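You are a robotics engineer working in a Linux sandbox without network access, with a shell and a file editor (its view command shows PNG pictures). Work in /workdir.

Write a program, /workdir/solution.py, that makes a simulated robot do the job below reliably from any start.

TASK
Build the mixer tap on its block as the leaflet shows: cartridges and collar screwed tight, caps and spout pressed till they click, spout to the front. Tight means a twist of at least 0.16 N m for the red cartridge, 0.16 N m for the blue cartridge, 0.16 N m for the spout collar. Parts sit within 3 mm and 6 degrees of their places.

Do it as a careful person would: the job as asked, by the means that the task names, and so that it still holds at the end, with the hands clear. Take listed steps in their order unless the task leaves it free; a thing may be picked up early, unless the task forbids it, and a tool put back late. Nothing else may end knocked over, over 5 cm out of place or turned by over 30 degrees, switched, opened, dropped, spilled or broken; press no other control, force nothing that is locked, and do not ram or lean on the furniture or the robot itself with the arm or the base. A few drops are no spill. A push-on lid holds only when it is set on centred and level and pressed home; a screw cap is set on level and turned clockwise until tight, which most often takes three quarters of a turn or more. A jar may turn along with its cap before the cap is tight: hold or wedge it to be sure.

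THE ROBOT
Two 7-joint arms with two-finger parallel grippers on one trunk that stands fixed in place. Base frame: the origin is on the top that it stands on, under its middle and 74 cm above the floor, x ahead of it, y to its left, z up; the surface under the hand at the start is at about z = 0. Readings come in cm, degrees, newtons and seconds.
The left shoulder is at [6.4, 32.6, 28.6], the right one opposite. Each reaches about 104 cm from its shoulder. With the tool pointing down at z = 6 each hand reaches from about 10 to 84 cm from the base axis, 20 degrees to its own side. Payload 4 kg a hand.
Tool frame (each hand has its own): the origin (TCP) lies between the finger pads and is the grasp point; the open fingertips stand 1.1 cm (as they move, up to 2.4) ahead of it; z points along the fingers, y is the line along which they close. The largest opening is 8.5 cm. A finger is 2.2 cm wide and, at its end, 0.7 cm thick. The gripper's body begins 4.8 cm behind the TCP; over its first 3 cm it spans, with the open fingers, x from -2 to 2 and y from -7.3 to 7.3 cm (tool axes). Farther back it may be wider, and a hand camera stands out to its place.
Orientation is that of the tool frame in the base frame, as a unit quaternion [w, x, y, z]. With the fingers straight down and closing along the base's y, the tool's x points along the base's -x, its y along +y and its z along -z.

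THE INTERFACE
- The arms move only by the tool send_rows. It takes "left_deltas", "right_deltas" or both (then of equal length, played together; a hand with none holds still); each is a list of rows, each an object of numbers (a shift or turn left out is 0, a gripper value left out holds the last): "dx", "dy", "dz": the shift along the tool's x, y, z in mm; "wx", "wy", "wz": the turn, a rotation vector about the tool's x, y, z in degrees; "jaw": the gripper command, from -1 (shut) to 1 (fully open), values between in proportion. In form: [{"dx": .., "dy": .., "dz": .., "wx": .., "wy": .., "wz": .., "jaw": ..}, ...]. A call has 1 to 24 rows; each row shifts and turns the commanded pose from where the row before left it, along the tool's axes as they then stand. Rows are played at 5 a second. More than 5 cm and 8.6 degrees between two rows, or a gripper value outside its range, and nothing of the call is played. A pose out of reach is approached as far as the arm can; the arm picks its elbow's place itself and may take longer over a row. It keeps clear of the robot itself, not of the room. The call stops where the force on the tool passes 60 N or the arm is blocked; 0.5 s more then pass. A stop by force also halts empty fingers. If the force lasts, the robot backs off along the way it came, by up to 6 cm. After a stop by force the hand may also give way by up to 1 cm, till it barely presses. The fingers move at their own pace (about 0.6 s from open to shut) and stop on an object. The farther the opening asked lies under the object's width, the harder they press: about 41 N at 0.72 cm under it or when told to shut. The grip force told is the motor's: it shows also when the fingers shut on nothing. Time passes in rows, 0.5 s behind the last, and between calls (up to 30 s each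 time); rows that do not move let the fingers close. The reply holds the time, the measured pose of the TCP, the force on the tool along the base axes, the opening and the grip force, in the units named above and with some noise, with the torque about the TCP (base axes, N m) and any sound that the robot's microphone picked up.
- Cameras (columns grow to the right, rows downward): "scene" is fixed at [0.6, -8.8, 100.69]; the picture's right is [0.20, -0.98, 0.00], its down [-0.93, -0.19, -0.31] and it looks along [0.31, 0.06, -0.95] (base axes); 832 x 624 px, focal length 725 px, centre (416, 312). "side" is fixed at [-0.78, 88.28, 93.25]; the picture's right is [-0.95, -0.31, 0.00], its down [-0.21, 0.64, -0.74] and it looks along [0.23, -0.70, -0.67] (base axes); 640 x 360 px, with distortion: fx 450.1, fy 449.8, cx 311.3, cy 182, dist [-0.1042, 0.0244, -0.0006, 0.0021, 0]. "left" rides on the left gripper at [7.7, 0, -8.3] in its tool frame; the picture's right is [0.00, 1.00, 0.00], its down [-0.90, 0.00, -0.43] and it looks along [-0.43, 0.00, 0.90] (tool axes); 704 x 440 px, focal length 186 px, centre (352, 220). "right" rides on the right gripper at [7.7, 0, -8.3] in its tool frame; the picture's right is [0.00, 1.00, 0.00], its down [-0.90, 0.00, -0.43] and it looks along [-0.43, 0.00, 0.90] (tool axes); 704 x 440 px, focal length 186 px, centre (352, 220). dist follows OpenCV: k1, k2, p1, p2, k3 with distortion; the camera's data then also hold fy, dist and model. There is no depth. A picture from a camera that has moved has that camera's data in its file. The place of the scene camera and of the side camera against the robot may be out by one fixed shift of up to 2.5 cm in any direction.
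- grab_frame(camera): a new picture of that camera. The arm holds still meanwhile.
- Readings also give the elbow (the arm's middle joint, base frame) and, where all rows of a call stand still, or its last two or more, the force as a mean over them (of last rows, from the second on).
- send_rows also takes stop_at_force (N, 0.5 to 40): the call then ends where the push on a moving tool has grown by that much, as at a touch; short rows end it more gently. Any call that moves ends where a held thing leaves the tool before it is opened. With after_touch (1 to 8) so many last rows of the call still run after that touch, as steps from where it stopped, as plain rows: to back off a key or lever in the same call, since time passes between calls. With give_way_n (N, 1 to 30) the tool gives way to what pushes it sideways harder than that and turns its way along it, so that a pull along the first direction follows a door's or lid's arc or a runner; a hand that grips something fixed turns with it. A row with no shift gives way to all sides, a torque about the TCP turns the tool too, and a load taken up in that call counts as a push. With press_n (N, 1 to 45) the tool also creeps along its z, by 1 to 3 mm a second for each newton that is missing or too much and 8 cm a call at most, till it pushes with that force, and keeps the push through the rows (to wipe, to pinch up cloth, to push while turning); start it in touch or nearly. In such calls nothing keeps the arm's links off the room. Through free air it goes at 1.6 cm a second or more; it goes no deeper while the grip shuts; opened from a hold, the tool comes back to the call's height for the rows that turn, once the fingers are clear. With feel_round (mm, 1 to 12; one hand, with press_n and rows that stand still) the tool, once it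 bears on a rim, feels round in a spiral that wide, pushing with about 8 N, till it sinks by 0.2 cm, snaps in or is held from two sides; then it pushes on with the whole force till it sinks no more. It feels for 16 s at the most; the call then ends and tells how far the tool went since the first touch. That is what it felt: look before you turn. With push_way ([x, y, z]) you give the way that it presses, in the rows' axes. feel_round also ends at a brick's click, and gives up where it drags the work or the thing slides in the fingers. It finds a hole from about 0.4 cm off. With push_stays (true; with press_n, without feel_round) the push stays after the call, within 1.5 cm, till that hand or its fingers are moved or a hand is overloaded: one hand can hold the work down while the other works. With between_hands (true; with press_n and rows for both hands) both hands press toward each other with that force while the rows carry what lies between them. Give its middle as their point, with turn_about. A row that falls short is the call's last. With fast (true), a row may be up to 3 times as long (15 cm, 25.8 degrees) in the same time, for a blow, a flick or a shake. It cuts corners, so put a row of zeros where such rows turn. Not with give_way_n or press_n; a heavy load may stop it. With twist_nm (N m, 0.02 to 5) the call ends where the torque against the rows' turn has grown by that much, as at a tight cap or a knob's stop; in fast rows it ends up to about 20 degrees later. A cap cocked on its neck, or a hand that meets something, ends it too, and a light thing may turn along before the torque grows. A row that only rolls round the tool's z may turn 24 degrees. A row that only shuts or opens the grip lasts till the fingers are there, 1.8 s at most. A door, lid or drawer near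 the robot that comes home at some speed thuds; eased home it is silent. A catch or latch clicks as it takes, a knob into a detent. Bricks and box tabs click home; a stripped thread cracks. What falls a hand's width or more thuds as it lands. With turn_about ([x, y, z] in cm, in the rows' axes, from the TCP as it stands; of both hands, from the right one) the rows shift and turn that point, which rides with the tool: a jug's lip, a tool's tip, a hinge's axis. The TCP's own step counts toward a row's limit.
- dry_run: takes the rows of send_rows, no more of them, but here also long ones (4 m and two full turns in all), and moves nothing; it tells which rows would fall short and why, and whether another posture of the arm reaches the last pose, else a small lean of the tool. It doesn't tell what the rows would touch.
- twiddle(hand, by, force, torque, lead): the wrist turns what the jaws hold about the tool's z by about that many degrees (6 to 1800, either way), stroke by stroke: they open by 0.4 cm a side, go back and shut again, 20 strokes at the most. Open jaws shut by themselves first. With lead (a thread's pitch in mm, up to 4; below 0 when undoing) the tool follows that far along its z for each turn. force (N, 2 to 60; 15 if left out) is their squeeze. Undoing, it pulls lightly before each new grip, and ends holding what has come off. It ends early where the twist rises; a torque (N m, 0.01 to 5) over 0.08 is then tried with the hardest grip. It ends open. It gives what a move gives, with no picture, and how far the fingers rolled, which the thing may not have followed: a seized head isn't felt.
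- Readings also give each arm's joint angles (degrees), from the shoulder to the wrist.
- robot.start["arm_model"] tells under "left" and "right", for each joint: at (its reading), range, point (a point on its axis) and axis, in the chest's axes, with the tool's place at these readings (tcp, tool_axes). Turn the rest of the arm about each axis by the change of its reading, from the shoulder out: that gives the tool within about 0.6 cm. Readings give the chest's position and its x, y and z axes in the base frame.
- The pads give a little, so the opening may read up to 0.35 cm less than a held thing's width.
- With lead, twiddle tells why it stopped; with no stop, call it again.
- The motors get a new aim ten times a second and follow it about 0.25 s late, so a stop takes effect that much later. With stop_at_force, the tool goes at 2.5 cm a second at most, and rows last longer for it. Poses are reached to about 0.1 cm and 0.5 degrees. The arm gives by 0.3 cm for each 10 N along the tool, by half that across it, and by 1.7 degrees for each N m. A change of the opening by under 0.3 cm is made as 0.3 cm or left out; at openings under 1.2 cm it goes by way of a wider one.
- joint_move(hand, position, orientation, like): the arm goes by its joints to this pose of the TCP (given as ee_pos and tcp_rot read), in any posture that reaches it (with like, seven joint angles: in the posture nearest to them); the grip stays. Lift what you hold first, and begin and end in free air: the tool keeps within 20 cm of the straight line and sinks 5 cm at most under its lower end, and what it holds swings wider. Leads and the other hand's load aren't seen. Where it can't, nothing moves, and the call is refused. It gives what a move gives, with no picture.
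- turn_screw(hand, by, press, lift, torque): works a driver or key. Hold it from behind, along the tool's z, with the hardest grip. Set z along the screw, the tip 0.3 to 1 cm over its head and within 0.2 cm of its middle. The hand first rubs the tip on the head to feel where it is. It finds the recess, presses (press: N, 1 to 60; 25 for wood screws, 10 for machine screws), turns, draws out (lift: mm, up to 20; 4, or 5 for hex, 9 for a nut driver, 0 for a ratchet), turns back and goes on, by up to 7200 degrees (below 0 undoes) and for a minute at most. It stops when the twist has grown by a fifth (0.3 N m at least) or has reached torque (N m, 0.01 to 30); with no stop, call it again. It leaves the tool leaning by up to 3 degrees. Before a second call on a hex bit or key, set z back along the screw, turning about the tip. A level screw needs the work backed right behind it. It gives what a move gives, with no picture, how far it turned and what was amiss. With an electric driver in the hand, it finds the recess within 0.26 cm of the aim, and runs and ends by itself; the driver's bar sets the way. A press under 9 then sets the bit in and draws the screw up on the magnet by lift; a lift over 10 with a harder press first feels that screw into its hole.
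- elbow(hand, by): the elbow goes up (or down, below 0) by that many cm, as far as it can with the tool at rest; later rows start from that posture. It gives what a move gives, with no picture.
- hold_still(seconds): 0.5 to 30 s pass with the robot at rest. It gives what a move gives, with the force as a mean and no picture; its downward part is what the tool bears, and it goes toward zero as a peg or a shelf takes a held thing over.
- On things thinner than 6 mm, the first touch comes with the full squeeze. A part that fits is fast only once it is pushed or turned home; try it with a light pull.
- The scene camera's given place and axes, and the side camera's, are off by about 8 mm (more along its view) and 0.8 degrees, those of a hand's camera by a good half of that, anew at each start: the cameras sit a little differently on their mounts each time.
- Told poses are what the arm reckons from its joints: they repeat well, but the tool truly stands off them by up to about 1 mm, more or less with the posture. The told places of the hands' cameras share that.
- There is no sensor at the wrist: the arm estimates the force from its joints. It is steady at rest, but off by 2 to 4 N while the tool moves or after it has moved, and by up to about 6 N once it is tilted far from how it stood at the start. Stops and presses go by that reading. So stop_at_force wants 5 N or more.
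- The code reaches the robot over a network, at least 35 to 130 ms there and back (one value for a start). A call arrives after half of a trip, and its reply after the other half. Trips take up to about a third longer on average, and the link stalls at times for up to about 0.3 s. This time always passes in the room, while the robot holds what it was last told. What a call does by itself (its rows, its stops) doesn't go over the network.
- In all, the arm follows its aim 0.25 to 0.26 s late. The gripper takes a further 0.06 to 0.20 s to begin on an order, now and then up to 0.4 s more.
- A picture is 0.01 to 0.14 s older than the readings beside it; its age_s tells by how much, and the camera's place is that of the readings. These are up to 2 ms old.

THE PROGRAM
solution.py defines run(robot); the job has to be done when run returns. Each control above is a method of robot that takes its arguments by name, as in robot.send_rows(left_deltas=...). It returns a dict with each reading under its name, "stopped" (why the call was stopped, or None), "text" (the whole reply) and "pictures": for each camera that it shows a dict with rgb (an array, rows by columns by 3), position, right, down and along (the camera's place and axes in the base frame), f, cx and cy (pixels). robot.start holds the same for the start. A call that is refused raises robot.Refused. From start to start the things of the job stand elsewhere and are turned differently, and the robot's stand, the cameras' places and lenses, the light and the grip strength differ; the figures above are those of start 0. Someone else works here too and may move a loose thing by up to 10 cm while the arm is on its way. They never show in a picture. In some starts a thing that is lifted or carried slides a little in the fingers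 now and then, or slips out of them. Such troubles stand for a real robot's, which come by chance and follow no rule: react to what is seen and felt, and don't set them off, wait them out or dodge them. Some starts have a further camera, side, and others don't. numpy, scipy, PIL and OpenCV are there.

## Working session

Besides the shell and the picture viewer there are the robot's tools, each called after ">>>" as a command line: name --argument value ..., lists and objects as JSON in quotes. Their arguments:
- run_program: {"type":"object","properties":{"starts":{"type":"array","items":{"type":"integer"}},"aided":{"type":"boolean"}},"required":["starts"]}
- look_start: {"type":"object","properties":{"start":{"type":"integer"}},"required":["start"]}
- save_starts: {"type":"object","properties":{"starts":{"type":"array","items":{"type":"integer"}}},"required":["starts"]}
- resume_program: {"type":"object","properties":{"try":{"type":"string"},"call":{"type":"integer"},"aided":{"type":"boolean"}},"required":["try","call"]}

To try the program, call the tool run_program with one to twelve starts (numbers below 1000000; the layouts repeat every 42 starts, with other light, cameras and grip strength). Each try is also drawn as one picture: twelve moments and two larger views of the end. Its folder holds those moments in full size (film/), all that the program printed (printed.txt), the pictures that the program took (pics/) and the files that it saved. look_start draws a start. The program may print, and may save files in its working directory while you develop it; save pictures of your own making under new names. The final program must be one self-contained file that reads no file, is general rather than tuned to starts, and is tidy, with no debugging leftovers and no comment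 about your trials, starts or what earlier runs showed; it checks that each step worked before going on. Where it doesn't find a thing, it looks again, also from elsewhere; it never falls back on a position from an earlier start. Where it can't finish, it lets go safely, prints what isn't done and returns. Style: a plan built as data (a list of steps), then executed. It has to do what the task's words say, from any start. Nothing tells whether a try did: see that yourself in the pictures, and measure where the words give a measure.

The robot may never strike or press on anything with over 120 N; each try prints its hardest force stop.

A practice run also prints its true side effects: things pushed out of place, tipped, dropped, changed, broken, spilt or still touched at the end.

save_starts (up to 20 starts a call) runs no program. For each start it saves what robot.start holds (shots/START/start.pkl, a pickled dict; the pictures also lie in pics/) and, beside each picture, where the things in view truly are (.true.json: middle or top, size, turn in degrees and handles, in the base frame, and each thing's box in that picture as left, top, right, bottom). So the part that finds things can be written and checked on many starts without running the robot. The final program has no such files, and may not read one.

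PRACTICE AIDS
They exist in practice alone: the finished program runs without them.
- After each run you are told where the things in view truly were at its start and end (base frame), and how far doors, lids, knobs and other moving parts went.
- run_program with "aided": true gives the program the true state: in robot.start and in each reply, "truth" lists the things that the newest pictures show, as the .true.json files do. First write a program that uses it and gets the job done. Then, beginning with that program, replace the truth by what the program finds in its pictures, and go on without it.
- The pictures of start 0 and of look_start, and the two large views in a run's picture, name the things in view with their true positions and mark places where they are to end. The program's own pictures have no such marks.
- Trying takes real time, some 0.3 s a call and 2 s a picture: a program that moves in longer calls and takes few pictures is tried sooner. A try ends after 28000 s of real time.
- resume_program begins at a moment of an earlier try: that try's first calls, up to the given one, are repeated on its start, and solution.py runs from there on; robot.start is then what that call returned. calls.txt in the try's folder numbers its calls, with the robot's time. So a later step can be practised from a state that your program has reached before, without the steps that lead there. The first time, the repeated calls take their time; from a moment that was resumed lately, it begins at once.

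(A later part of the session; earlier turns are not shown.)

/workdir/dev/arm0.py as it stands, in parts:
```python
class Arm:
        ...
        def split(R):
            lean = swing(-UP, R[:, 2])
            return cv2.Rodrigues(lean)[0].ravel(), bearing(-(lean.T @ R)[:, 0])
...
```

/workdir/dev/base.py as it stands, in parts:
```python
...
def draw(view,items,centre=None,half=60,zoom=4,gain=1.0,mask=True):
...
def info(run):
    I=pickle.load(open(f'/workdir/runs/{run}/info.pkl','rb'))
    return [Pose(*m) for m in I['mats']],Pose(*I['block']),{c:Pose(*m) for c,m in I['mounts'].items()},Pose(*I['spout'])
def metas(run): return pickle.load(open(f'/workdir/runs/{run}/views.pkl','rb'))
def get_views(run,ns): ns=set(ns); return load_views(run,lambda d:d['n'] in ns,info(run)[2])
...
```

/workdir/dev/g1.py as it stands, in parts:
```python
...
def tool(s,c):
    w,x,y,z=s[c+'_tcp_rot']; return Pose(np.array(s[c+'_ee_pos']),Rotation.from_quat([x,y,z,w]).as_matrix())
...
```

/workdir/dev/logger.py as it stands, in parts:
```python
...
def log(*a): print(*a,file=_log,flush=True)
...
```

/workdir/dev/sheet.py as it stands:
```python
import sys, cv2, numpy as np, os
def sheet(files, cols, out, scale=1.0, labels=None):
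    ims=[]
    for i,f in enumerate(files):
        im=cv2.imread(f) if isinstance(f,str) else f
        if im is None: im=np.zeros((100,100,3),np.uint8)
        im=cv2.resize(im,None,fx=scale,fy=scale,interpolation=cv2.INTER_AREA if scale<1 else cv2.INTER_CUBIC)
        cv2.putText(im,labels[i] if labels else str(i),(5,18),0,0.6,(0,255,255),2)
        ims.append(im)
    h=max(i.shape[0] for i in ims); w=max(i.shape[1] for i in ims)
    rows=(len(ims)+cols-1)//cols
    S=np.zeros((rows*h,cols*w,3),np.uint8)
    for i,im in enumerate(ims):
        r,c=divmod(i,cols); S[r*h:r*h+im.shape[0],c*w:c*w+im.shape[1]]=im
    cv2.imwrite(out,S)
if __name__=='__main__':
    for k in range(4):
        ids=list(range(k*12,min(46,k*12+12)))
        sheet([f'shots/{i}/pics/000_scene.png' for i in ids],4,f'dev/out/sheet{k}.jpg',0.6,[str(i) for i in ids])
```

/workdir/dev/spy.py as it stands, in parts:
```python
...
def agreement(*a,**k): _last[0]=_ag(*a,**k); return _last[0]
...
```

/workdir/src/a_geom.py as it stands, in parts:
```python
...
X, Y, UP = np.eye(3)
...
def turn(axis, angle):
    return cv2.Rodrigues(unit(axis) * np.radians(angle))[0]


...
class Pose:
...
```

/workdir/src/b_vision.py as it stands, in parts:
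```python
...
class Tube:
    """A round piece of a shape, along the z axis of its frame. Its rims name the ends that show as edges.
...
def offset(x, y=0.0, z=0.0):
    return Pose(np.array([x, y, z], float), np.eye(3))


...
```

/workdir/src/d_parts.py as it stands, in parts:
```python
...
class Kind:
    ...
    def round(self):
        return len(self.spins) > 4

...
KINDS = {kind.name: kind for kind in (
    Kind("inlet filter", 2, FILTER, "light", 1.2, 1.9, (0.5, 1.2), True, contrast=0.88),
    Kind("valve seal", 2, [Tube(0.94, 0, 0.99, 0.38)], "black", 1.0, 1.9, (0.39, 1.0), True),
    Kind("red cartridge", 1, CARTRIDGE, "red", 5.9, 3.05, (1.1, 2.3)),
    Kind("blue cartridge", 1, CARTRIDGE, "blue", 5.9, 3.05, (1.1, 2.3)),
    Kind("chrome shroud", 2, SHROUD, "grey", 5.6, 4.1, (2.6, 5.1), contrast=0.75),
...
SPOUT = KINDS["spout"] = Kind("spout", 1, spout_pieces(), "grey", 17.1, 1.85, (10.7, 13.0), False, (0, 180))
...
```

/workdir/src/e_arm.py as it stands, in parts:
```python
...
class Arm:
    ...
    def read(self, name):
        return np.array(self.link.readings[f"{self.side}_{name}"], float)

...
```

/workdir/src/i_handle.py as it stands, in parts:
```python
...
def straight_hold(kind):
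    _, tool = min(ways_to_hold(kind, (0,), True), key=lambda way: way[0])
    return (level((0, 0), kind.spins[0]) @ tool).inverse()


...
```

```bash
cd /workdir && cat src/g_stock.py && cat src/d_search.py
```

```text
# ----------------------------------------------------------------------------------------------
# Keeping track of the parts
# ----------------------------------------------------------------------------------------------

def around(place, reach):
    return lambda points: norm((points - place)[..., :2]) < reach


def floors_about(bench, place):
    return sorted({bench.floor(place + 3.2 * heading(a)) for a in range(0, 360, 45)})


def backdrop(bench, but=None):
    """The known things that show in a picture or hide something in it."""
    corners = [rod(low, high, 0.3) for slab in bench.surfaces[:3] for low, high in slab.corners().reshape(4, 2, 3)]
    return [solid for solid in bench.solids(but=but) if isinstance(solid, Tube)] + placed([BODY[1], *LABELS], bench.block) + [bench.leaflet] + corners


def prepare(bench, views):
    """Keeps the spout and the edges of the mats and the block from being taken for parts."""
    for view in views:
        for slab in bench.surfaces[:3]:
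            view.discount(slab)
        for piece in (piece for part in bench.parts if part.kind is SPOUT and not part.held for piece in part.pieces):
            view.hide(piece.corners(), 3)
    return views


def seen_again(bench, part, views):
    """The part as these views show it, at or right beside its last place."""
    views = best_views(views, part.middle)
    if not views:
        return replace(part, merit=0.0)
    screens = near(backdrop(bench, but=part), part.middle, 12)
    shifts = grid(0.6, 0.1)
    scores = scan(part.kind.pieces, views, part.pose.p[None], part.pose.R[None], shifts, screens)[0]
    return max(settle(part.kind, part.pose.shifted(shifts[scores.argmax()]), views, screens, floors_about(bench, part.middle)),
               key=lambda found: found.merit, default=replace(part, merit=0.0))


def take_stock(bench, views, area, doubted=lambda points: False):
    """Brings the loose parts in an area of the station up to date. Those at a doubted place are identified afresh."""
    def region(points):
        return area(points) & (bench.top.distance(points) < 0)

    def lacking(parts):
        return [kind for kind in KINDS.values() if kind is not SPOUT for _ in range(kind.count - sum(part.kind is kind for part in parts))]

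    views, earlier = prepare(bench, views), []
    for part in bench.loose:
        if part.kind is not SPOUT and region(part.middle) and best_views(views, part.middle):
            again = seen_again(bench, part, views)
            bench.parts.remove(part)
            (bench.parts if again.merit > SURE and not doubted(part.middle) else earlier).append(again)
    for kind, cup in zip((KINDS["red cartridge"], KINDS["blue cartridge"]), bench.extras[1:]):
        if kind in lacking(bench.parts):
            bench.parts += [part for part in [seen_again(bench, Part(kind, cup.frame), views)] if part.merit > SURE]
    wanted = lacking([part for part in bench.parts if part.fitted or part.held or region(part.middle)])
    missing = lacking([part for part in bench.parts if part.fitted or part.held or part.merit > SURE])
    found = find_parts(views, wanted, missing, earlier, backdrop(bench), region, lambda place: floors_about(bench, place))
    bench.parts = [part for part in bench.parts if part not in bench.loose or part.kind is SPOUT or not any(overlap(part, new) for new in found)] + found
    bench.blots = unexplained(views, backdrop(bench), region) + [place for place in bench.blots if not region(place)]


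def find_spout(mat, views):
    """The spout, which stands in a holder near a corner of its mat."""
    pieces, foot, shifts = SPOUT.pieces + [HOLDER], mat(HOLDER_PLACE), grid(0.3, 0.1)
    turns = np.array([mat.R @ turn(UP, spin) for spin in range(0, 360, 4)])
    scores = scan(pieces, views, np.tile(foot, (len(turns), 1)), turns, shifts, spacing=0.3)
    k, cell = np.unravel_index(scores.argmax(), scores.shape)
    poses = [refine(pieces, Pose(start, turns[k]), views, (0.05, 0.05, 0, 0, 0, 3), reaches=(reach, 0.7 * reach, 2, 1.5, 1.2), spacing=0.25)
             for start, reach in itertools.product((foot, foot + shifts[cell]), (2.5, 5))]
    return max((Part(SPOUT, pose, 5 * agreement(pieces, pose, views)) for pose in poses), key=lambda part: part.merit)


def view_mats(bench, wider):
    spread, height = 1 + 0.45 * wider, (22, 19, 24)[wider]
    return [[view for x, y in ((-11, -7), (0, -7), (11, -7), (11, 7), (0, 7), (-11, 7))
             for view in bench.look_from(bench.by_distance(mat.p), mat([spread * x, spread * y, height]))] for mat in bench.mats]


def by_the_mats(bench, reach):
    return lambda points: np.min([slab.distance(points) for slab in bench.surfaces[:2]], axis=0) < reach


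def seek_mat(near, views):
    """The mat's exact pose near a guess."""
    yaws = bearing(near.R[:, 0]) + np.arange(-24, 25, 2)
    scores = rectangle_scores(brightening(views, MAT.high, 0.7), MAT.half, yaws) * around(near.p, 12)(MAP)
    k, *cell = np.unravel_index(scores.argmax(), scores.shape)
    return refine([MAT], level(MAP[tuple(cell)], yaws[k]), views, (1, 1, 0, 0, 0, 2), reaches=(8, 5, 3, 2, 1.5), spacing=0.3)


def survey(bench):
    """Finds the mats exactly, then the spout, and then the other parts."""
    left, right = view_mats(bench, 0)
    if min(len(left), len(right)) < 2:
        raise NoWay("the mats can't be viewed")
    bench.mats = [seek_mat(mat, views) for mat, views in zip(bench.mats, (left, right))]
    bench.leaflet = leaflet(find_leaflet(left + right, middle_of(bench.mats)), 21.6)
    bench.extras = [replace(HOLDER, frame=bench.mats[1] @ offset(*HOLDER_PLACE)), *(placed([cup], mat)[0] for cup, mat in zip(CUPS, bench.mats))]
    bench.parts = [find_spout(bench.mats[1], right)] + [part for part in bench.parts if part.kind is not SPOUT]
    take_stock(bench, left + right, by_the_mats(bench, 9))


def ring_of_views(bench, place, radius, height, bearings):
    """Views of a place from these sides of it, or from beside them where the spout is in the way."""
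    tall = [piece for part in bench.parts if part.kind is SPOUT and norm((part.pose.p - place)[:2]) > 1 for piece in part.pieces]
    patch, views = place + grid(2.5, 1.25), []
    for side in bearings:
        eyes = [at_height(place + radius * heading(side + aside), height) for aside in (0, 25, -25, 50, -50)]
        eye = min(eyes, key=lambda eye: sum(piece.blocks(patch, eye + rise * UP).any() for piece in tall for rise in (0, 7)))
        views += bench.look_from(bench.by_distance(place), eye, place)
    return views


def near_sides(bench, place):
    """Three bearings from which the nearer arm views a place with ease."""
    return bearing(place - bench.by_distance(place)[0].shoulder) + np.array([-100, 0, 100])


def inspect(bench, place):
    """Looks closely at what lies at a place and round it."""
    views = ring_of_views(bench, at_height(place, 2), 6.5, 16.5, near_sides(bench, place))
    take_stock(bench, views, around(place, 9), around(place, 2.5))
    return views


def pin_down(bench, part, views):
    """Tries every way in which the part may rest. One that does not stand is also viewed from both of its ends."""
    def likeliest(views):
        turns, screens = ways_to_rest(part.kind), near(backdrop(bench, but=part), part.middle, 12)
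        found = match_kind(part.kind, [part.middle] * len(turns), turns, 1.0, best_views(views, part.middle), screens, floors_about(bench, part.middle))
        return max(found + [seen_again(bench, part, views)], key=lambda each: each.merit).pose

    part.pose = likeliest(views)
    if part.tilt > 3:
        ends = ring_of_views(bench, part.middle, 5 + part.kind.height, 15, bearing(part.pose.axis) + np.array([0, 180]))
        part.pose = likeliest(views + prepare(bench, ends))
    return part


def look_around(bench, place):
    views = [view for a in (45, 135, 225, 315) for view in bench.look_from(bench.by_distance(place), at_height(place + 10 * heading(a), 22))]
    take_stock(bench, views, around(place, 16))


def turns_up(bench, kind, place, merit=FAIR):
    """Whether a look round a place finds one more loose part of this kind than was known."""
    def count(merit):
        return sum(part.kind is kind and part.merit > merit for part in bench.loose)

    known = count(0)
    look_around(bench, place)
    return count(merit) > known


def leads(bench, kind):
    """Places at which a part of this kind may lie. When they run out it looks again, from elsewhere and more widely."""
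    for wider in range(3):
        if wider:
            take_stock(bench, sum(view_mats(bench, wider), []), by_the_mats(bench, 9 + 9 * wider))
        visited = []
        while len(visited) < 8:
            likely = sorted((part for part in bench.loose if part.kind is kind or part.merit < SURE and part.kind is not SPOUT), key=lambda part: -part.merit)
            places = [part.middle for part in likely if part.kind is kind] + bench.blots[:4] + [part.middle for part in likely[::-1]] + bench.blots
            places = [place for place in places if not any(around(place, 2)(other) for other in visited)]
            if not places:
                break
            visited.append(places[0])
            yield places[0]


def locate_spout(bench):
    stem = bench.mats[1](HOLDER_PLACE) + 9 * UP
    for radius, aside in ((9, 0), (14, 45), (14, -45)):
        views = ring_of_views(bench, stem, radius, 26, near_sides(bench, stem) + aside)
        spout = find_spout(bench.mats[1], views) if views else None
        if spout and spout.merit > FAIR:
            bench.parts = [spout] + [part for part in bench.parts if part.kind is not SPOUT]
            return spout
    raise Lost("the spout is not to be seen in its holder")


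def locate(bench, kind):
    """A loose part of this kind, seen closely just now."""
    if kind is SPOUT:
        return locate_spout(bench)
    for place in leads(bench, kind):
        def lying_there():
            return [part for part in bench.loose if part.kind is kind and around(place, 4)(part.middle)]

        expected = lying_there()
        views = inspect(bench, place)
        found = [part for part in lying_there() if part not in expected]
        if found:
            return pin_down(bench, max(found, key=lambda part: part.merit), views)
        if expected:
            look_around(bench, place)
    raise Lost(f"no {kind.name} is to be seen")


# ----------------------------------------------------------------------------------------------
# Finding the parts
# ----------------------------------------------------------------------------------------------

HUES = {"red": 0.0, "orange": -42.0, "blue": 128.0}
FAIR, SURE = 0.7, 1.2       # merits of a match


def paint_match(view, points, paint):
    """From -1 to 1: how well the picture's colour at the points suits a paint."""
    r, g, b = np.moveaxis(np.log(view.colour(points) + 14), -1, 0)
    strength, light = np.hypot(r - g, b - g), (r + g + b) / 3 - view.brightness
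    if paint in HUES:
        miss = np.abs(wrap(np.degrees(np.arctan2(b - g, r - g)) - HUES[paint]))
        return np.clip(np.minimum(strength / 0.15 - 2, (24 - miss) / 8), -1, 1)
    match = np.minimum((0.36 - strength) / 0.1, {"black": -(light + 0.75) / 0.2, "light": (light + 1.0) / 0.3, "grey": (light + 1.4) / 0.3}[paint])
    return np.clip(match, -1, 1)


def paint_score(kind, pose, views, screens=()):
    """How well the end of the part's first piece, and its body, show the kind's paint."""
    tube, matches = kind.pieces[0], []
    ring = (max(tube.bore, 0.45 * tube.radius) + tube.radius) / 2 * np.array([heading(a) for a in range(0, 360, 30)])
    for view in views:
        height = pose.inverse()(view.eye)[2]
        points = pose(ring + np.clip(height, tube.low + 0.12, tube.high - 0.12) * UP)
        seen = view.sees(points)
        for piece in [*placed(kind.pieces[1:], pose), *screens]:
            seen &= ~piece.blocks(points, view.eye)
        matches += list(paint_match(view, points[seen], kind.paint))
    return (np.sum(matches) + (kind.paint == "grey")) / (len(matches) + 2)


def merit_of(kind, pose, views, screens=()):
    """How strongly the pictures speak for a part in this pose: by how much of its outline shows, and by its colour."""
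    found = length = 0.0
    for view in views:
        _, uv, normals, weight = outline(kind.pieces, pose, view, 0.15, screens)
        found += 0.15 * weight @ (sample(view.edges, uv)[:, :2] * doubled(normals)).sum(-1)
        length += 0.15 * weight.sum()
    paint = np.clip(0.6 + 0.8 * paint_score(kind, pose, views, screens), 0, 1.3 if kind.paint in HUES else 1)
    return paint / kind.contrast * found / (length + 4) ** 0.6 / (len(views) + 0.5) ** 0.4


def ways_to_rest(kind):
    """Turns in which a part may stand, lean on an edge, lie, or stand on its head."""
    step = 30 if kind.height < 2 else 12 if kind.round else 45
    tilts = (14, 27) if not kind.round else (14, 90) if kind.height > 5 else (32, 48, 90)
    turns = [np.eye(3)] + [turn(heading(a), tilt) for tilt in tilts for a in range(0, 180 if tilt == 90 and kind.reversible else 360, step)]
    turns += [] if kind.reversible else [turn(X, 180)]
    return np.array([R @ turn(UP, spin) for R in turns for spin in ((0,) if kind.round else range(0, 90, 13))])


def underside(kind, R):
    """How far under its middle a part's lowest point lies, when it is turned so."""
    pieces = placed(kind.pieces, Pose(-R @ (kind.height / 2 * UP), R))
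    return -min(piece.frame(z * UP)[2] - min(piece.radius, kind.width / 2) * norm(piece.frame.axis[:2])
                for piece in pieces for z in (piece.low, piece.high))


def near(solids, place, reach):
    return [solid for solid in solids if solid.distance(place) < reach]


def best_views(views, place, count=5):
    """The nearest views that show a place."""
    around = place + np.array([X, -X, Y, -Y, UP, -UP])
    return sorted((view for view in views if view.sees(around).all() and norm(view.eye - place) < 42), key=lambda view: norm(view.eye - place))[:count]


def settle(kind, pose, views, screens, floors):
    """Refines a part's pose, and sets it square on one of the floors if it nearly stands or lies there."""
    centred = placed(kind.pieces, offset(0, 0, -kind.height / 2))
    pose = refine(centred, pose @ offset(0, 0, kind.height / 2), views, (0.5, 0.5, 0.3, 8, 8, 8), screens, (3, 2.2, 1.6, 1.2), 0.25)
    if kind.reversible and pose.axis[2] < 0:
        pose = Pose(pose.p, pose.R @ turn(X, 180))
    leans = pose.p[2] - underside(kind, pose.R) > floors[0] - 0.3 and angle_between(pose.axis, UP) > 9
    options = [(pose, 0.95 if len(floors) > 1 else 0.8)] if leans else []
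    for axis in (UP, -UP, unit(at_height(pose.axis, 0))):
        if angle_between(pose.axis, axis) < 14:
            R = swing(pose.axis, axis) @ pose.R
            rest = Pose(at_height(pose.p, min(np.add(floors, underside(kind, R)), key=lambda z: abs(z - pose.p[2]))), R)
            options.append((refine(centred, rest, views, (0.5, 0.5, 0, 0, 0, 8), screens, (2, 1.4, 1), 0.2), 1.0))
    poses = [(pose @ offset(0, 0, -kind.height / 2), trust * (0.85 if pose.axis[2] < -0.5 else 1)) for pose, trust in options]
    return [Part(kind, pose, trust * merit_of(kind, pose, views, screens)) for pose, trust in poses]


def match_kind(kind, middles, turns, reach, views, screens, floors):
    """The likeliest poses of this kind of part, near these places of its middle and turns."""
    places = np.array([at_height(middle, floors[0] + underside(kind, R)) - kind.height / 2 * R[:, 2] for middle, R in zip(middles, turns)])
    shifts, nudges = np.vstack([grid(reach, 0.15) + (z - floors[0]) * UP for z in {*floors, np.mean(floors)}]), grid(0.6, 0.1)
    scores = scan(kind.pieces, views, places, turns, shifts, screens, 0.25)
    found = []
    for k in np.argsort(-scores.max(1))[:1 + len(turns) // 15]:
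        if scores[k].max() > max(0.1, 0.7 * scores.max()):
            place = places[k] + shifts[scores[k].argmax()]
            place += nudges[scan(kind.pieces, views, place[None], turns[k][None], nudges, screens, 0.25)[0].argmax()]
            found += settle(kind, Pose(place, turns[k]), views, screens, floors)
    return found


def match_blot(kind, blot, upright, views, screens, floors):
    """The likeliest poses of this kind of part at a blot. A long part that lies makes its blots at its ends."""
    if np.mean([(paint_match(view, blot + 1.7 * UP + grid(2.0, 0.3), kind.paint) > 0.3).sum() > 4 for view in views]) < 0.4:
        return []
    guesses = [(blot + along * R[:, 2], R) for R in ways_to_rest(kind) if R[2, 2] > 0.99 or not upright
               for along in ((-2.2, 2.2) if kind.height * norm(R[:2, 2]) > 5 else (0,))]
    return match_kind(kind, *map(np.array, zip(*guesses)), 0.8 + 0.8 * kind.radius, views, screens, floors)


def unexplained(views, known, region):
    """Places in the region at which all views show curved edges that belong to nothing known, the strongest first."""
    totals, counts = np.zeros((2, 2, *MAP.shape[:2]), np.float32)
    for view in views:
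        free = view.free.copy()
        for piece in known:
            cv2.fillConvexPoly(free, view.hull(piece.corners()), 0)
        free = cv2.erode(free, np.ones((7, 7), np.uint8))
        power = norm(view.edges[..., 2:]) + 1e-9
        edges = view.edges[..., 2:] * (np.clip(np.sqrt(power) / 0.07 - 0.3, 0, 1) * free / power)[..., None]
        spread = 0.55 * view.focal[0] / view.eye[2]
        strength = np.maximum(cv2.GaussianBlur(norm(edges), (0, 0), spread) - norm(cv2.GaussianBlur(edges, (0, 0), spread)), 0)
        for k, z in enumerate((1.6, 5.5)):
            uv = view.project(MAP + z * UP)
            weight = sample(free, uv) / norm(MAP + z * UP - view.eye) ** 3
            totals[k] += weight * np.log(cv2.GaussianBlur(sample(strength, uv), (0, 0), 0.6 / CELL) + 0.003)
            counts[k] += weight
    field = (np.exp(totals / (counts + 1e-12)) * (counts > 36.0 ** -3)).max(0) * region(MAP)
    cells = np.argwhere((field == cv2.dilate(field, np.ones((7, 7), np.uint8))) & (field > 0.06))
    blots = [MAP[tuple(cell)] for cell in sorted(cells, key=lambda cell: -field[tuple(cell)])]
    return [blot for blot in blots if not near(known, blot + 1.7 * UP, 0.5)]


def overlap(a, b):
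    return any(gaps(load_balls(one.pieces) * [1, 1, 1, 0.4], other.pieces).min() < 0 for one, other in ((a, b), (b, a)))


def find_parts(views, wanted, missing, earlier, known, region, floors_at):
    """The wanted kinds of parts, as far as the views show them. Those that clearly stand upright are found first.
    A fair match is enough for the kinds that are not known to lie elsewhere. Earlier finds get the benefit of the doubt."""
    chosen, found, tried = [], [], []
    for upright, kinds, least in ((True, wanted, SURE), (False, missing, SURE), (False, missing, FAIR)):
        def lacks(kind):
            return kinds.count(kind) > sum(part.kind is kind for part in chosen)

        solids = known + [piece for part in chosen for piece in part.pieces]
        sought = [kind for kind in dict.fromkeys(kinds) if lacks(kind)]
        for blot in unexplained(views, solids, region)[:6 + 3 * len(sought)] if sought else ():
            close = best_views(views, blot + 2 * UP)
            if close and not any(norm(blot - other) < 1 for other in tried):
                tried += [] if upright else [blot]
                for kind in sought:
                    found += match_blot(kind, blot, upright, close, near(solids, blot, 12), floors_at(blot))
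        for part in sorted(found + earlier * (not upright), key=lambda part: -part.merit * (1.15 if part in earlier else 1)):
            if part.merit > least and lacks(part.kind) and not any(overlap(part, other) for other in chosen):
                chosen.append(part)
    return chosen
```

```bash
cd /workdir && cat src/h_grip.py && cat dev/e16.py && ls data | tr '\n' ' ' && grep -h -A8 "STEP spout spout" runs/03[345]*/printed.txt | cut -c1-220 | grep -v "lined up" | head -70
```

```text
# ----------------------------------------------------------------------------------------------
# Choosing a grip
# ----------------------------------------------------------------------------------------------

@dataclass
class Grip:
    arm: Arm
    tool: Pose            # where the tool stands when the fingers shut
    hold: Pose            # the part's pose in the tool's frame
    opening: float        # with which they come
    way: np.ndarray       # from there to where the hand waits above the part
    cost: float


def ways_to_hold(kind, pitches, for_fitting):
    """Poses of the tool in a part's own frame, each with a cost. For fitting, the fingers leave the part's foot free."""
    low, high = kind.band
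    tip = tip_reach(kind.width)
    line = np.linspace(low, high, 21)[:, None] * UP
    asides = (0, -0.35, 0.35, -0.65, 0.65) if kind.round else (0,)
    for pitch, aside, deeper in itertools.product(pitches, asides, (0, -0.2, 0.15, 0.35, 0.7, -0.45, -1.1)):
        axes = tool_axes(0, pitch)
        depth = (high - low) / 2 * abs(np.cos(np.radians(pitch))) + deeper
        tool = Pose((low + high) / 2 * UP - axes @ [aside, 0, tip - depth], axes)
        x, _, z = tool.inverse()(line).T
        touched = np.mean((np.abs(x) < 1.0) & (z < tip)) * (high - low)
        too_low = low - tool([[-1.1, 0, tip], [1.1, 0, tip]])[:, 2].min()
        if touched > 0.36 and not (for_fitting and too_low > 0.12):
            yield 2 * (1 - touched / (high - low)) + abs(aside) + abs(pitch) / 30 + 0.3 * abs(deeper), tool


def is_ground(solid):
    return isinstance(solid, Slab) and solid.high <= MAT.high and solid.frame.axis[2] > 0.99


def hand_gaps(tools, balls, solids, shift=(0, 0, 0)):
    """The least gap between the hand and the solids, for each pose of the tool."""
    points = balls[:, :3] @ np.array([tool.R.T for tool in tools]) + (np.array([tool.p for tool in tools]) + shift)[:, None]
    return np.min([(solid.distance(points) - balls[:, 3]).min(-1) for solid in solids], axis=0)


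def alike(a, b, within):
    return norm((a.p - b.p)[:2]) < within and np.trace(a.R.T @ b.R) > 2.6


def can_leave(bench, arm, tool, solids):
    """Whether the arm has room there, and can rise high enough to carry a part off."""
    for z in np.arange(tool.p[2], max(21, tool.p[2] + 1), 2):
        angles, needed = arm.posture(Pose(at_height(tool.p, z), tool.R)), min(0.3 + 0.1 * (z - tool.p[2]), 0.9)
        if angles is None or z <= max(15, tool.p[2]) and gaps(arm_balls(arm, angles, WRIST), solids).min() < needed:
            return False
    return not any(alike(tool, goal, 5) for goal in bench.dead_ends)


def grip_options(part, pitches, for_fitting):
    """Poses of the tool on a part, the cheapest first. Those that hold it alike share a number."""
    kind, axis, frames = part.kind, part.pose.axis, [part.pose]
    if kind.round and part.tilt > 3:
        frames = [Pose(part.pose.p, turn(UP, bearing(axis)) @ turn(Y, part.tilt))]
    if kind.reversible and part.tilt > 60:
        frames.append(frames[0] @ Pose(kind.height * UP, turn(X, 180)))
    options = []
    for number, (cost, tool) in enumerate(ways_to_hold(kind, pitches, for_fitting)):
        for frame, spin in itertools.product(frames, kind.spins):
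            hold = (level((0, 0), spin) @ tool).inverse()
            pose = frame @ hold.inverse()
            if abs(pose.R[2, 1]) < 0.55 and pose.axis[2] < -0.25:
                blind = kind is SPOUT and spin != 0
                options.append((cost + blind + 1 + pose.axis[2] + 3 * abs(pose.R[2, 1]), pose, hold, (number, 0 if kind.round else spin)))
    return sorted(options, key=lambda option: option[0])


def choose_grip(bench, arm, part, pitches, for_fitting, suits):
    """The best grip that is clear of everything else and gives a hold that suits, or None."""
    kind, options, verdicts = part.kind, grip_options(part, pitches, for_fitting), {}
    solids = bench.solids(arm, but=part)
    ground = [replace(solid, half=np.add(solid.half, 0.08)) for solid in solids if is_ground(solid)]
    others = near([solid for solid in solids if not is_ground(solid)], part.middle, 30)
    best = (np.inf, None)
    for start in range(0, len(options), 360):
        costs, tools, holds, numbers = zip(*options[start:start + 360])
        if costs[0] > best[0]:
            break
        postures = [arm.posture(tool) if verdicts.get(number, True) else None for tool, number in zip(tools, numbers)]
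        able = np.array([angles is not None for angles in postures]) & (hand_gaps(tools, hand_balls(kind.width), ground) > 0.12)
        for margin, slanted in itertools.product((1.3, 0.7), (False, True)):
            ways = kind.headroom * np.array([-tool.axis if slanted else UP for tool in tools])
            balls = hand_balls(kind.width + margin)
            keep, room = np.flatnonzero(able & (hand_gaps(tools, balls, ground) > 0.12)), np.full(len(tools), np.inf)
            for shifts in (0 * ways, 0.3 * ways, 0.6 * ways, ways, ways + 4 * UP, ways + 9 * UP):
                if len(keep):
                    room[keep] = np.minimum(room[keep], hand_gaps([tools[k] for k in keep], balls, others, shifts[keep]))
                    keep = keep[room[keep] > 0.15]
            for k in keep:
                roll = postures[k][6]
                cost = costs[k] + 1.3 - margin + 0.05 * slanted + 1.5 * max(0, 1 - room[k]) + abs(roll) / 400 + abs(roll - arm.angles[6]) / 1000
                cost += 0.6 * sum(alike(tool, tools[k], 2) for tool in bench.grips_tried)
                if cost < best[0] and numbers[k] not in verdicts:
                    verdicts[numbers[k]] = bool(suits(holds[k]))
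                if (cost < best[0] and verdicts[numbers[k]] and gaps(arm_balls(arm, postures[k], WRIST), solids).min() > 0.3
                        and can_leave(bench, arm, tools[k].shifted(ways[k]), solids)):
                    best = cost, Grip(arm, tools[k], holds[k], kind.width + margin, ways[k], cost)
    return best[1]
exec(open('/workdir/dev/base.py').read())
ims=[]
run='035_start37'
D=[d for d in metas(run) if d['tag'] in('spout','take spout')]
print([(d['n'],d['tag']) for d in D][:9])
sp=info(run)[3]
for v in get_views(run,[D[k]['n'] for k in (0,4,5,7)]):
    ims.append(draw(v,[],sp(5*UP),(80,100),2,1.3,False))
cv2.imwrite('dev/out/a.png',np.hstack(ims))
023_start0 023_start1 023_start14 023_start28 023_start5 023_start6 024_start3 024_start40 025_start1 025_start35 025_start45 025_start6 025_start7 025_start9 030_start2 030_start9 031_start2 031_start9 033_start2 033_start9 034_start1 034_start15 034_start45 034_start6 034_start7 034_start9 035_start16 035_start22 035_start23 035_start37 035_start41 035_start47 035_start56 035_start70 
```

```bash
cd /workdir && ls runs/035_start37 && grep -h "take spout \|FITTED spout [\[N]\|asked 4.0\|SET DOWN spout\|the spout " runs/03[345]*/*.txt | grep -v "seal\|bush\|collar" | cut -c1-250 | head -50; cat dev/f.sh; sh dev/f.sh 035_start37 925 975 | cut -c1-200 | head -60
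```

```text
calls.txt
film
film.png
info.pkl
log.txt
pics
printed.txt
solution.py
truth.json
views.pkl
take spout right [ 48.11 -45.19   9.55] tilt 0 tool 0 hold [ 0.    0.   13.14] cost 0.2 | true None
788 pic take spout 847_right.png
  lowered to 5.13 asked 4.0
  FITTED spout None socket [28.32 -9.71]
take spout right [ 44.48 -39.47   9.55] tilt 0 tool 0 hold [ 0.    0.   13.14] cost 0.1 | true None
875 pic take spout 936_right.png
  lowered to 5.16 asked 4.0
  FITTED spout None socket [24.3  -6.65]
take spout right [ 73.12 -50.49   9.55] tilt 0 tool 8 hold [-1.65  0.   13.23] cost 0.7 | true None
784 pic take spout 839_right.png
  lowered to 5.12 asked 4.0
  FITTED spout None socket [ 33.02 -32.03]
take spout right [ 40.35 -34.47   9.55] tilt 0 tool 0 hold [ 0.    0.   13.14] cost 0.2 | true None
914 pic take spout 977_right.png
  lowered to 5.18 asked 4.0
  FITTED spout None socket [27.46 -5.33]
take spout right [ 41.31 -43.19   9.55] tilt 0 tool 0 hold [ 0.    0.   13.14] cost 0.1 | true None
899 pic take spout 961_right.png
  lowered to 5.2 asked 4.0
  FITTED spout None socket [ 24.93 -10.09]
take spout right [ 45.14 -32.91   9.55] tilt 0 tool 0 hold [ 0.    0.   13.14] cost 0.1 | true None
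854 pic take spout 915_right.png
  lowered to 5.15 asked 4.0
  FITTED spout None socket [27.26  4.22]
take spout right [ 42.72 -51.49   9.55] tilt 0 tool 0 hold [ 0.    0.   13.14] cost 0.2 | true None
932 pic take spout 996_right.png
  lowered to 5.18 asked 4.0
  FITTED spout None socket [ 27.18 -13.61]
take spout right [ 46.86 -42.29   9.55] tilt 0 tool 0 hold [ 0.    0.   13.14] cost 0.2 | true None
910 pic take spout 972_right.png
  lowered to 5.16 asked 4.0
  FITTED spout None socket [23.72 -7.04]
take spout right [ 42.32 -43.1    9.55] tilt 0 tool 0 hold [ 0.    0.   13.14] cost 0.1 | true None
826 pic take spout 887_right.png
  lowered to 5.19 asked 4.0
  FITTED spout None socket [28.28 -5.16]
take spout right [ 44.45 -48.66   9.55] tilt 0 tool 0 hold [ 0.    0.   13.14] cost 0.1 | true None
931 pic take spout 992_right.png
TROUBLE in lower_to : the spout does not go into its place
SET DOWN spout
TROUBLE in lower_to : the spout does not go into its place
SET DOWN spout
TROUBLE in lower_to : the spout does not go into its place
SET DOWN spout
TROUBLE in lower_to : the spout does not go into its place
SET DOWN spout
TROUBLE in lower_to : the spout does not go into its place
SET DOWN spout
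take spout right [ 44.62 -48.68   9.55] tilt 0 tool 0 hold [ 0.    0.   13.14] cost 0.7 | true None
1016 pic take spout 1080_right.png
# f.sh run from to from2 n
sed -n "/$2/,/$3/p" /workdir/runs/$1/log.txt | sed -n "/$4/,\$p" | grep -v " pic " | sed 's/ (right hand)//;s/ (left hand)//;s/the force on the tool changed.*got/TOUCH/;s/send_ //;s/, .push_way.: \[[^]]*\]//;s/stopped in row//;s/ Tz [-0-9.]*//;s/ t [0-9.]*//;s/stop_at_force/saf/;s/ q \[.*\]//;s/(the readings.*stop)//' | cut -c1-${W:-170} | head -$5; echo
sed: -e expression #1, char 0: no previous regular expression
```

```bash
cd /workdir && cat > dev/e17.py <<'E'
exec(open('/workdir/dev/base.py').read())
ims=[]
for run in ['035_start37','034_start1','034_start45','035_start16','035_start22','035_start56']:
    D=[d for d in metas(run) if d['tag']=='over spout']
    print(run,[d['n'] for d in D],[(t['name'],t['centre'],t['tilt'],t['foot_top_z']) for t in D[0]['truth'] if 'spout' in t['name'] and t['name'] not in KINDS])
    v=get_views(run,[D[0]['n']])[0]
    ims.append(draw(v,[],v.tool([0,0,6]),(30,55),4,1.3,False))
cv2.imwrite('dev/out/a.png',np.hstack(ims))
E
python3 dev/e17.py | cut -c1-250
```

```text
035_start37 [938] []
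034_start1 [795] []
034_start45 [791] []
035_start16 [937] []
035_start22 [917] []
035_start56 [895] []
```

View /workdir/dev/out/a.png

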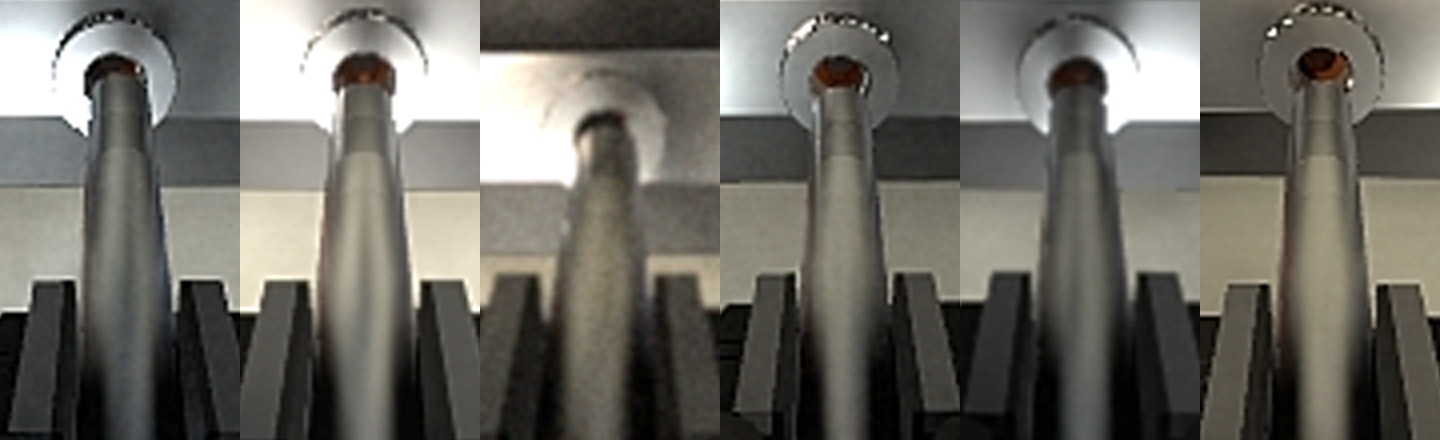

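```bash
cd /workdir && cat > dev/e18.py <<'E'
exec(open('/workdir/dev/base.py').read())
import re
for run in sorted(d for d in os.listdir('data') if d[:3] in('033','034','035')):
    D=[d for d in metas(run) if d['tag']=='over spout']
    if not D: continue
    m=re.search(r'take spout right .*tool (\d+) hold \[(.*?)\]',open(f'runs/{run}/log.txt').read()+open(f'runs/{run}/printed.txt').read())
    hp=np.array(m[2].split(),float); h=straight_hold(SPOUT)
    hold=Pose(hp,turn(Y,np.sign(hp[0])*int(m[1]))@h.R)
    v=get_views(run,[D[0]['n']])[0]
    A=np.arange(-14,14.1,0.2)
    P=[Tube(0.92,0,0.3,0,'low'),Tube(0.92,0.3,11,0,'',shows=0)]
    s=np.array([agreement(P,v.tool@Pose(np.zeros(3),turn(Y,a))@hold,[v],spacing=0.08) for a in A])
    pk=[k for k in range(1,len(A)-1) if s[k]>=s[k-1] and s[k]>s[k+1] and s[k]>0.15]
    Z=np.arange(-0.5,8,0.05)
    z=np.array([agreement(P,v.tool@hold@offset(0,0,a),[v],spacing=0.08) for a in Z])
    pz=[k for k in range(1,len(Z)-1) if z[k]>=z[k-1] and z[k]>z[k+1] and z[k]>0.2]
    print(run,[(round(A[k],1),round(s[k],2)) for k in pk].__repr__().replace('np.float64',''),'|',[(round(Z[k],2),round(z[k],2)) for k in pz].__repr__().replace('np.float64',''))
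E
python3 dev/e18.py | tr -d '()' | cut -c1-250; cat src/g_bench.py | sed -n 1,125p
```

```text
034_start1 [-9.2, 0.31, -2.0, 0.32, -0.2, 0.2, 3.6, 0.71, 9.8, 0.2, 12.8, 0.18, 13.8, 0.16] | [1.25, 0.25, 5.5, 0.43]
034_start15 [-9.4, 0.31, -1.2, 0.23, 4.4, 0.72, 9.2, 0.27, 12.4, 0.26, 13.8, 0.36] | [5.5, 0.24]
034_start45 [-6.4, 0.2, -3.4, 0.24, 0.6, 0.39, 2.6, 0.5] | []
034_start6 [-9.8, 0.23, -0.2, 0.37, 4.0, 0.68, 8.8, 0.29, 13.4, 0.27] | [0.05, 0.37, 5.5, 0.28]
034_start7 [-9.8, 0.19, -1.6, 0.22, -0.0, 0.22, 3.4, 0.58, 13.4, 0.21] | [-0.05, 0.22, 5.25, 0.26]
034_start9 [-9.2, 0.31, -0.4, 0.3, 3.8, 0.65, 8.8, 0.16, 13.0, 0.26] | [0.05, 0.29]
035_start16 [-10.0, 0.2, 4.4, 0.51, 10.8, 0.25] | []
035_start22 [-9.4, 0.3, -0.0, 0.34, 3.8, 0.67, 12.0, 0.17, 13.0, 0.23] | [-0.05, 0.34, 5.4, 0.27]
035_start23 [-13.8, 0.19, -9.8, 0.27, -0.0, 0.38, 3.8, 0.31, 8.8, 0.17, 12.2, 0.17, 13.2, 0.19] | [0.05, 0.38]
035_start37 [-8.4, 0.24, -1.2, 0.18, 1.6, 0.46, 4.2, 0.38, 13.2, 0.18] | [5.0, 0.25]
035_start41 [-9.6, 0.24, -0.4, 0.39, 3.8, 0.6, 9.8, 0.18, 12.8, 0.21] | [0.35, 0.39, 5.65, 0.21]
035_start47 [-9.6, 0.32, -1.8, 0.32, -0.0, 0.3, 3.2, 0.59, 8.8, 0.15, 12.4, 0.23] | [-0.0, 0.3, 0.1, 0.3, 0.9, 0.26]
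035_start56 [-10.6, 0.17, -0.6, 0.18, 4.2, 0.39, 11.8, 0.2, 12.8, 0.22] | []


# ----------------------------------------------------------------------------------------------
# The bench: what is known of it, and safe ways to move and look over it
# ----------------------------------------------------------------------------------------------

CAMERA = np.array([7.7, 0.0, -8.3])
CEILING = 27.0


class Bench:
    def __init__(self, robot):
        self.link = Link(robot)
        self.arms = [Arm(self.link, side) for side in ("left", "right")]
        self.working, self.parts, self.extras, self.blots = [], [], [], []
        self.grips_tried, self.dead_ends = [], []
        self.mats = self.block = self.leaflet = None
        self.dice = np.random.default_rng(0)

    @property
    def loose(self):
        return [part for part in self.parts if not part.held and not part.fitted]

    @property
    def surfaces(self):
        return [replace(MAT, frame=mat) for mat in self.mats] + placed(BODY[:2], self.block)

    @property
    def top(self):
        """The space over the station's stretch of the table."""
        return Slab((32, norm(self.mats[0].p - self.mats[1].p) / 2 + 27), -1.0, 20.0, middle_of(self.mats))

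    def floor(self, place):
        return max([0.0] + [slab.high for slab in self.surfaces if slab.distance(at_height(place, slab.high - 0.01)) < 0])

    def solids(self, arm=None, but=None):
        """Everything that is in an arm's way. Another arm that works counts as being at its rest."""
        solids = fixtures(middle_of(self.mats), self.arms) + self.surfaces[:2] + placed(BODY, self.block) + [self.leaflet] + self.extras
        solids += [piece for part in self.parts if part is not but and not part.held for piece in part.pieces]
        for other in self.arms:
            if arm and other is not arm:
                solids += arm_pieces(other, other.posture(self.resting_pose(other)) if other in self.working else other.angles)
        return solids

    def crowd(self):
        """The space in which a loose part may stand without having been seen there."""
        return [Slab(np.add(MAT.half, 11), 0.0, 6.5, mat) for mat in self.mats]

    def leeway(self):
        return [Slab((8.0, 2.8), 0.0, SPOUT.height, part.pose @ offset(5.2)) for part in self.parts if part.kind is SPOUT and not part.held]

    def hand(self, arm):
        balls = hand_balls(arm.opening)
        return np.vstack([balls, load_balls(placed(arm.load.kind.pieces, arm.hold))]) if arm.load else balls

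    def by_distance(self, place):
        return sorted(self.working, key=lambda arm: norm((arm.shoulder - place)[:2]))

    # Moving

    def go(self, arm, goal):
        """Takes the tool to a pose while the other arm rests."""
        for other in self.working:
            if other is not arm:
                self.rest(other)
        self.travel(arm, goal)

    def crossing(self, arm, start, angles, goal):
        """The lowest poses above a start and a goal between which a move by the joints is clear, or None.
        Only its ends may lie in the leeway beside the spout. It may stay as near to a tall thing as the start is."""
        hand, solids, ways = self.hand(arm), self.solids(arm) + self.crowd(), []
        tall = np.array([solid.corners()[:, 2].max() > 25 for solid in solids])
        slack = tall * np.maximum(1 - gaps(arm_balls(arm, angles, hand), solids), 0)
        for height in np.arange(min(start.p[2], goal.p[2], CEILING), CEILING + 6, 1.5):
            up, over = (Pose(at_height(pose.p, max(height, pose.p[2])), pose.R) for pose in (start, goal))
            first, last = angles if up.p[2] <= start.p[2] + 0.2 else arm.posture(up), arm.posture(over)
            if first is not None and last is not None:
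                balls = sweep(arm, first, last, hand)
                steps = np.arange(len(balls))
                allowed = np.maximum(2.5 - 0.7 * np.minimum(steps, steps[::-1]), 0) * (height > 19)
                beside = [(room + allowed).min() for room in gaps(balls, self.leeway())]
                ways.append((min([*gaps(balls, solids).min(1) + slack, *beside]), up, over))
                if ways[-1][0] > 1.8:
                    break
        gap, up, over = max(ways, key=lambda way: way[0], default=(0, None, None))
        return (up, over, goal) if gap > 0.7 else None

    def route(self, arm, goal):
        """One crossing to the goal, or else two, with the arm drawn in between them."""
        direct = self.crossing(arm, arm.aim, arm.angles, goal)
        if direct:
            return [direct]
        here, there = (bearing(pose.p - arm.shoulder) for pose in (arm.aim, goal))
        vias = [self.resting_pose(arm, away) for away in (there, here, (here + there) / 2)]
        vias += [Pose(at_height(arm.shoulder + 45 * heading(away), 24), pose.R) for away, pose in ((here, arm.aim), (there, goal))]
        for via in (via for via in vias if arm.posture(via) is not None):
            legs = [self.crossing(arm, arm.aim, arm.angles, via), self.crossing(arm, via, arm.posture(via), goal)]
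            if all(legs):
                return legs
        self.dead_ends.append(goal)
        raise NoWay("there is no clear way")

    def travel(self, arm, goal):
        """Takes the tool to a pose in free air: straight up as far as needed, across by the joints, straight down."""
        if arm.posture(goal) is None:
            raise NoWay("the place is out of reach")
        for up, over, end in self.route(arm, goal):
            if up.p[2] > arm.aim.p[2] + 0.2:
                unhindered(arm.glide(up))
            unhindered(arm.swing_to(over))
            if over.p[2] > end.p[2]:
                unhindered(arm.glide(end, 2.0))

    def resting_pose(self, arm, away=None):
        away = np.sign(arm.shoulder[1]) * 55 if away is None else away
        return Pose(at_height(arm.shoulder + 32 * heading(away), 24), tool_axes(away + 180))

    def rest(self, arm):
        goal = self.resting_pose(arm)
        if norm(arm.pose.p - goal.p) > 3:
            self.travel(arm, goal)

    def out_of_the_way(self, arm):
        """Postures in which the whole arm is beside the station, well above the table and off the wall."""
        station, hand, solids = middle_of(self.mats), self.hand(arm), self.solids(arm)
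```

```bash
cd /workdir && cat > dev/e17.py <<'E'
exec(open('/workdir/dev/base.py').read())
ims=[];im2=[]
for run in ['035_start37','034_start1','034_start9','035_start16','035_start41','035_start56']:
    D=[d for d in metas(run) if d['tag']=='over spout']
    v=get_views(run,[D[0]['n']])[0]
    pose=v.tool@straight_hold(SPOUT)
    ims.append(draw(v,[],pose.p,(13,22),9,1.2,False))
    im2.append(draw(v,[([Tube(0.92,0,6,0,'low')],pose)],pose.p,(13,22),9,1.2,False))
cv2.imwrite('dev/out/a.png',np.vstack([np.hstack(ims),np.hstack(im2)]))
run='035_start37'
D=[d for d in metas(run) if d['tag']=='spout'][3:6]
sp=info(run)[3]
print([d['n'] for d in D])
cv2.imwrite('dev/out/b.png',np.hstack([draw(v,[],sp(1*UP),(80,80),3,1.3,False) for v in get_views(run,[d['n'] for d in D])]))
E
python3 dev/e17.py | cut -c1-250
```

```text
[1006, 1008, 1012]
```

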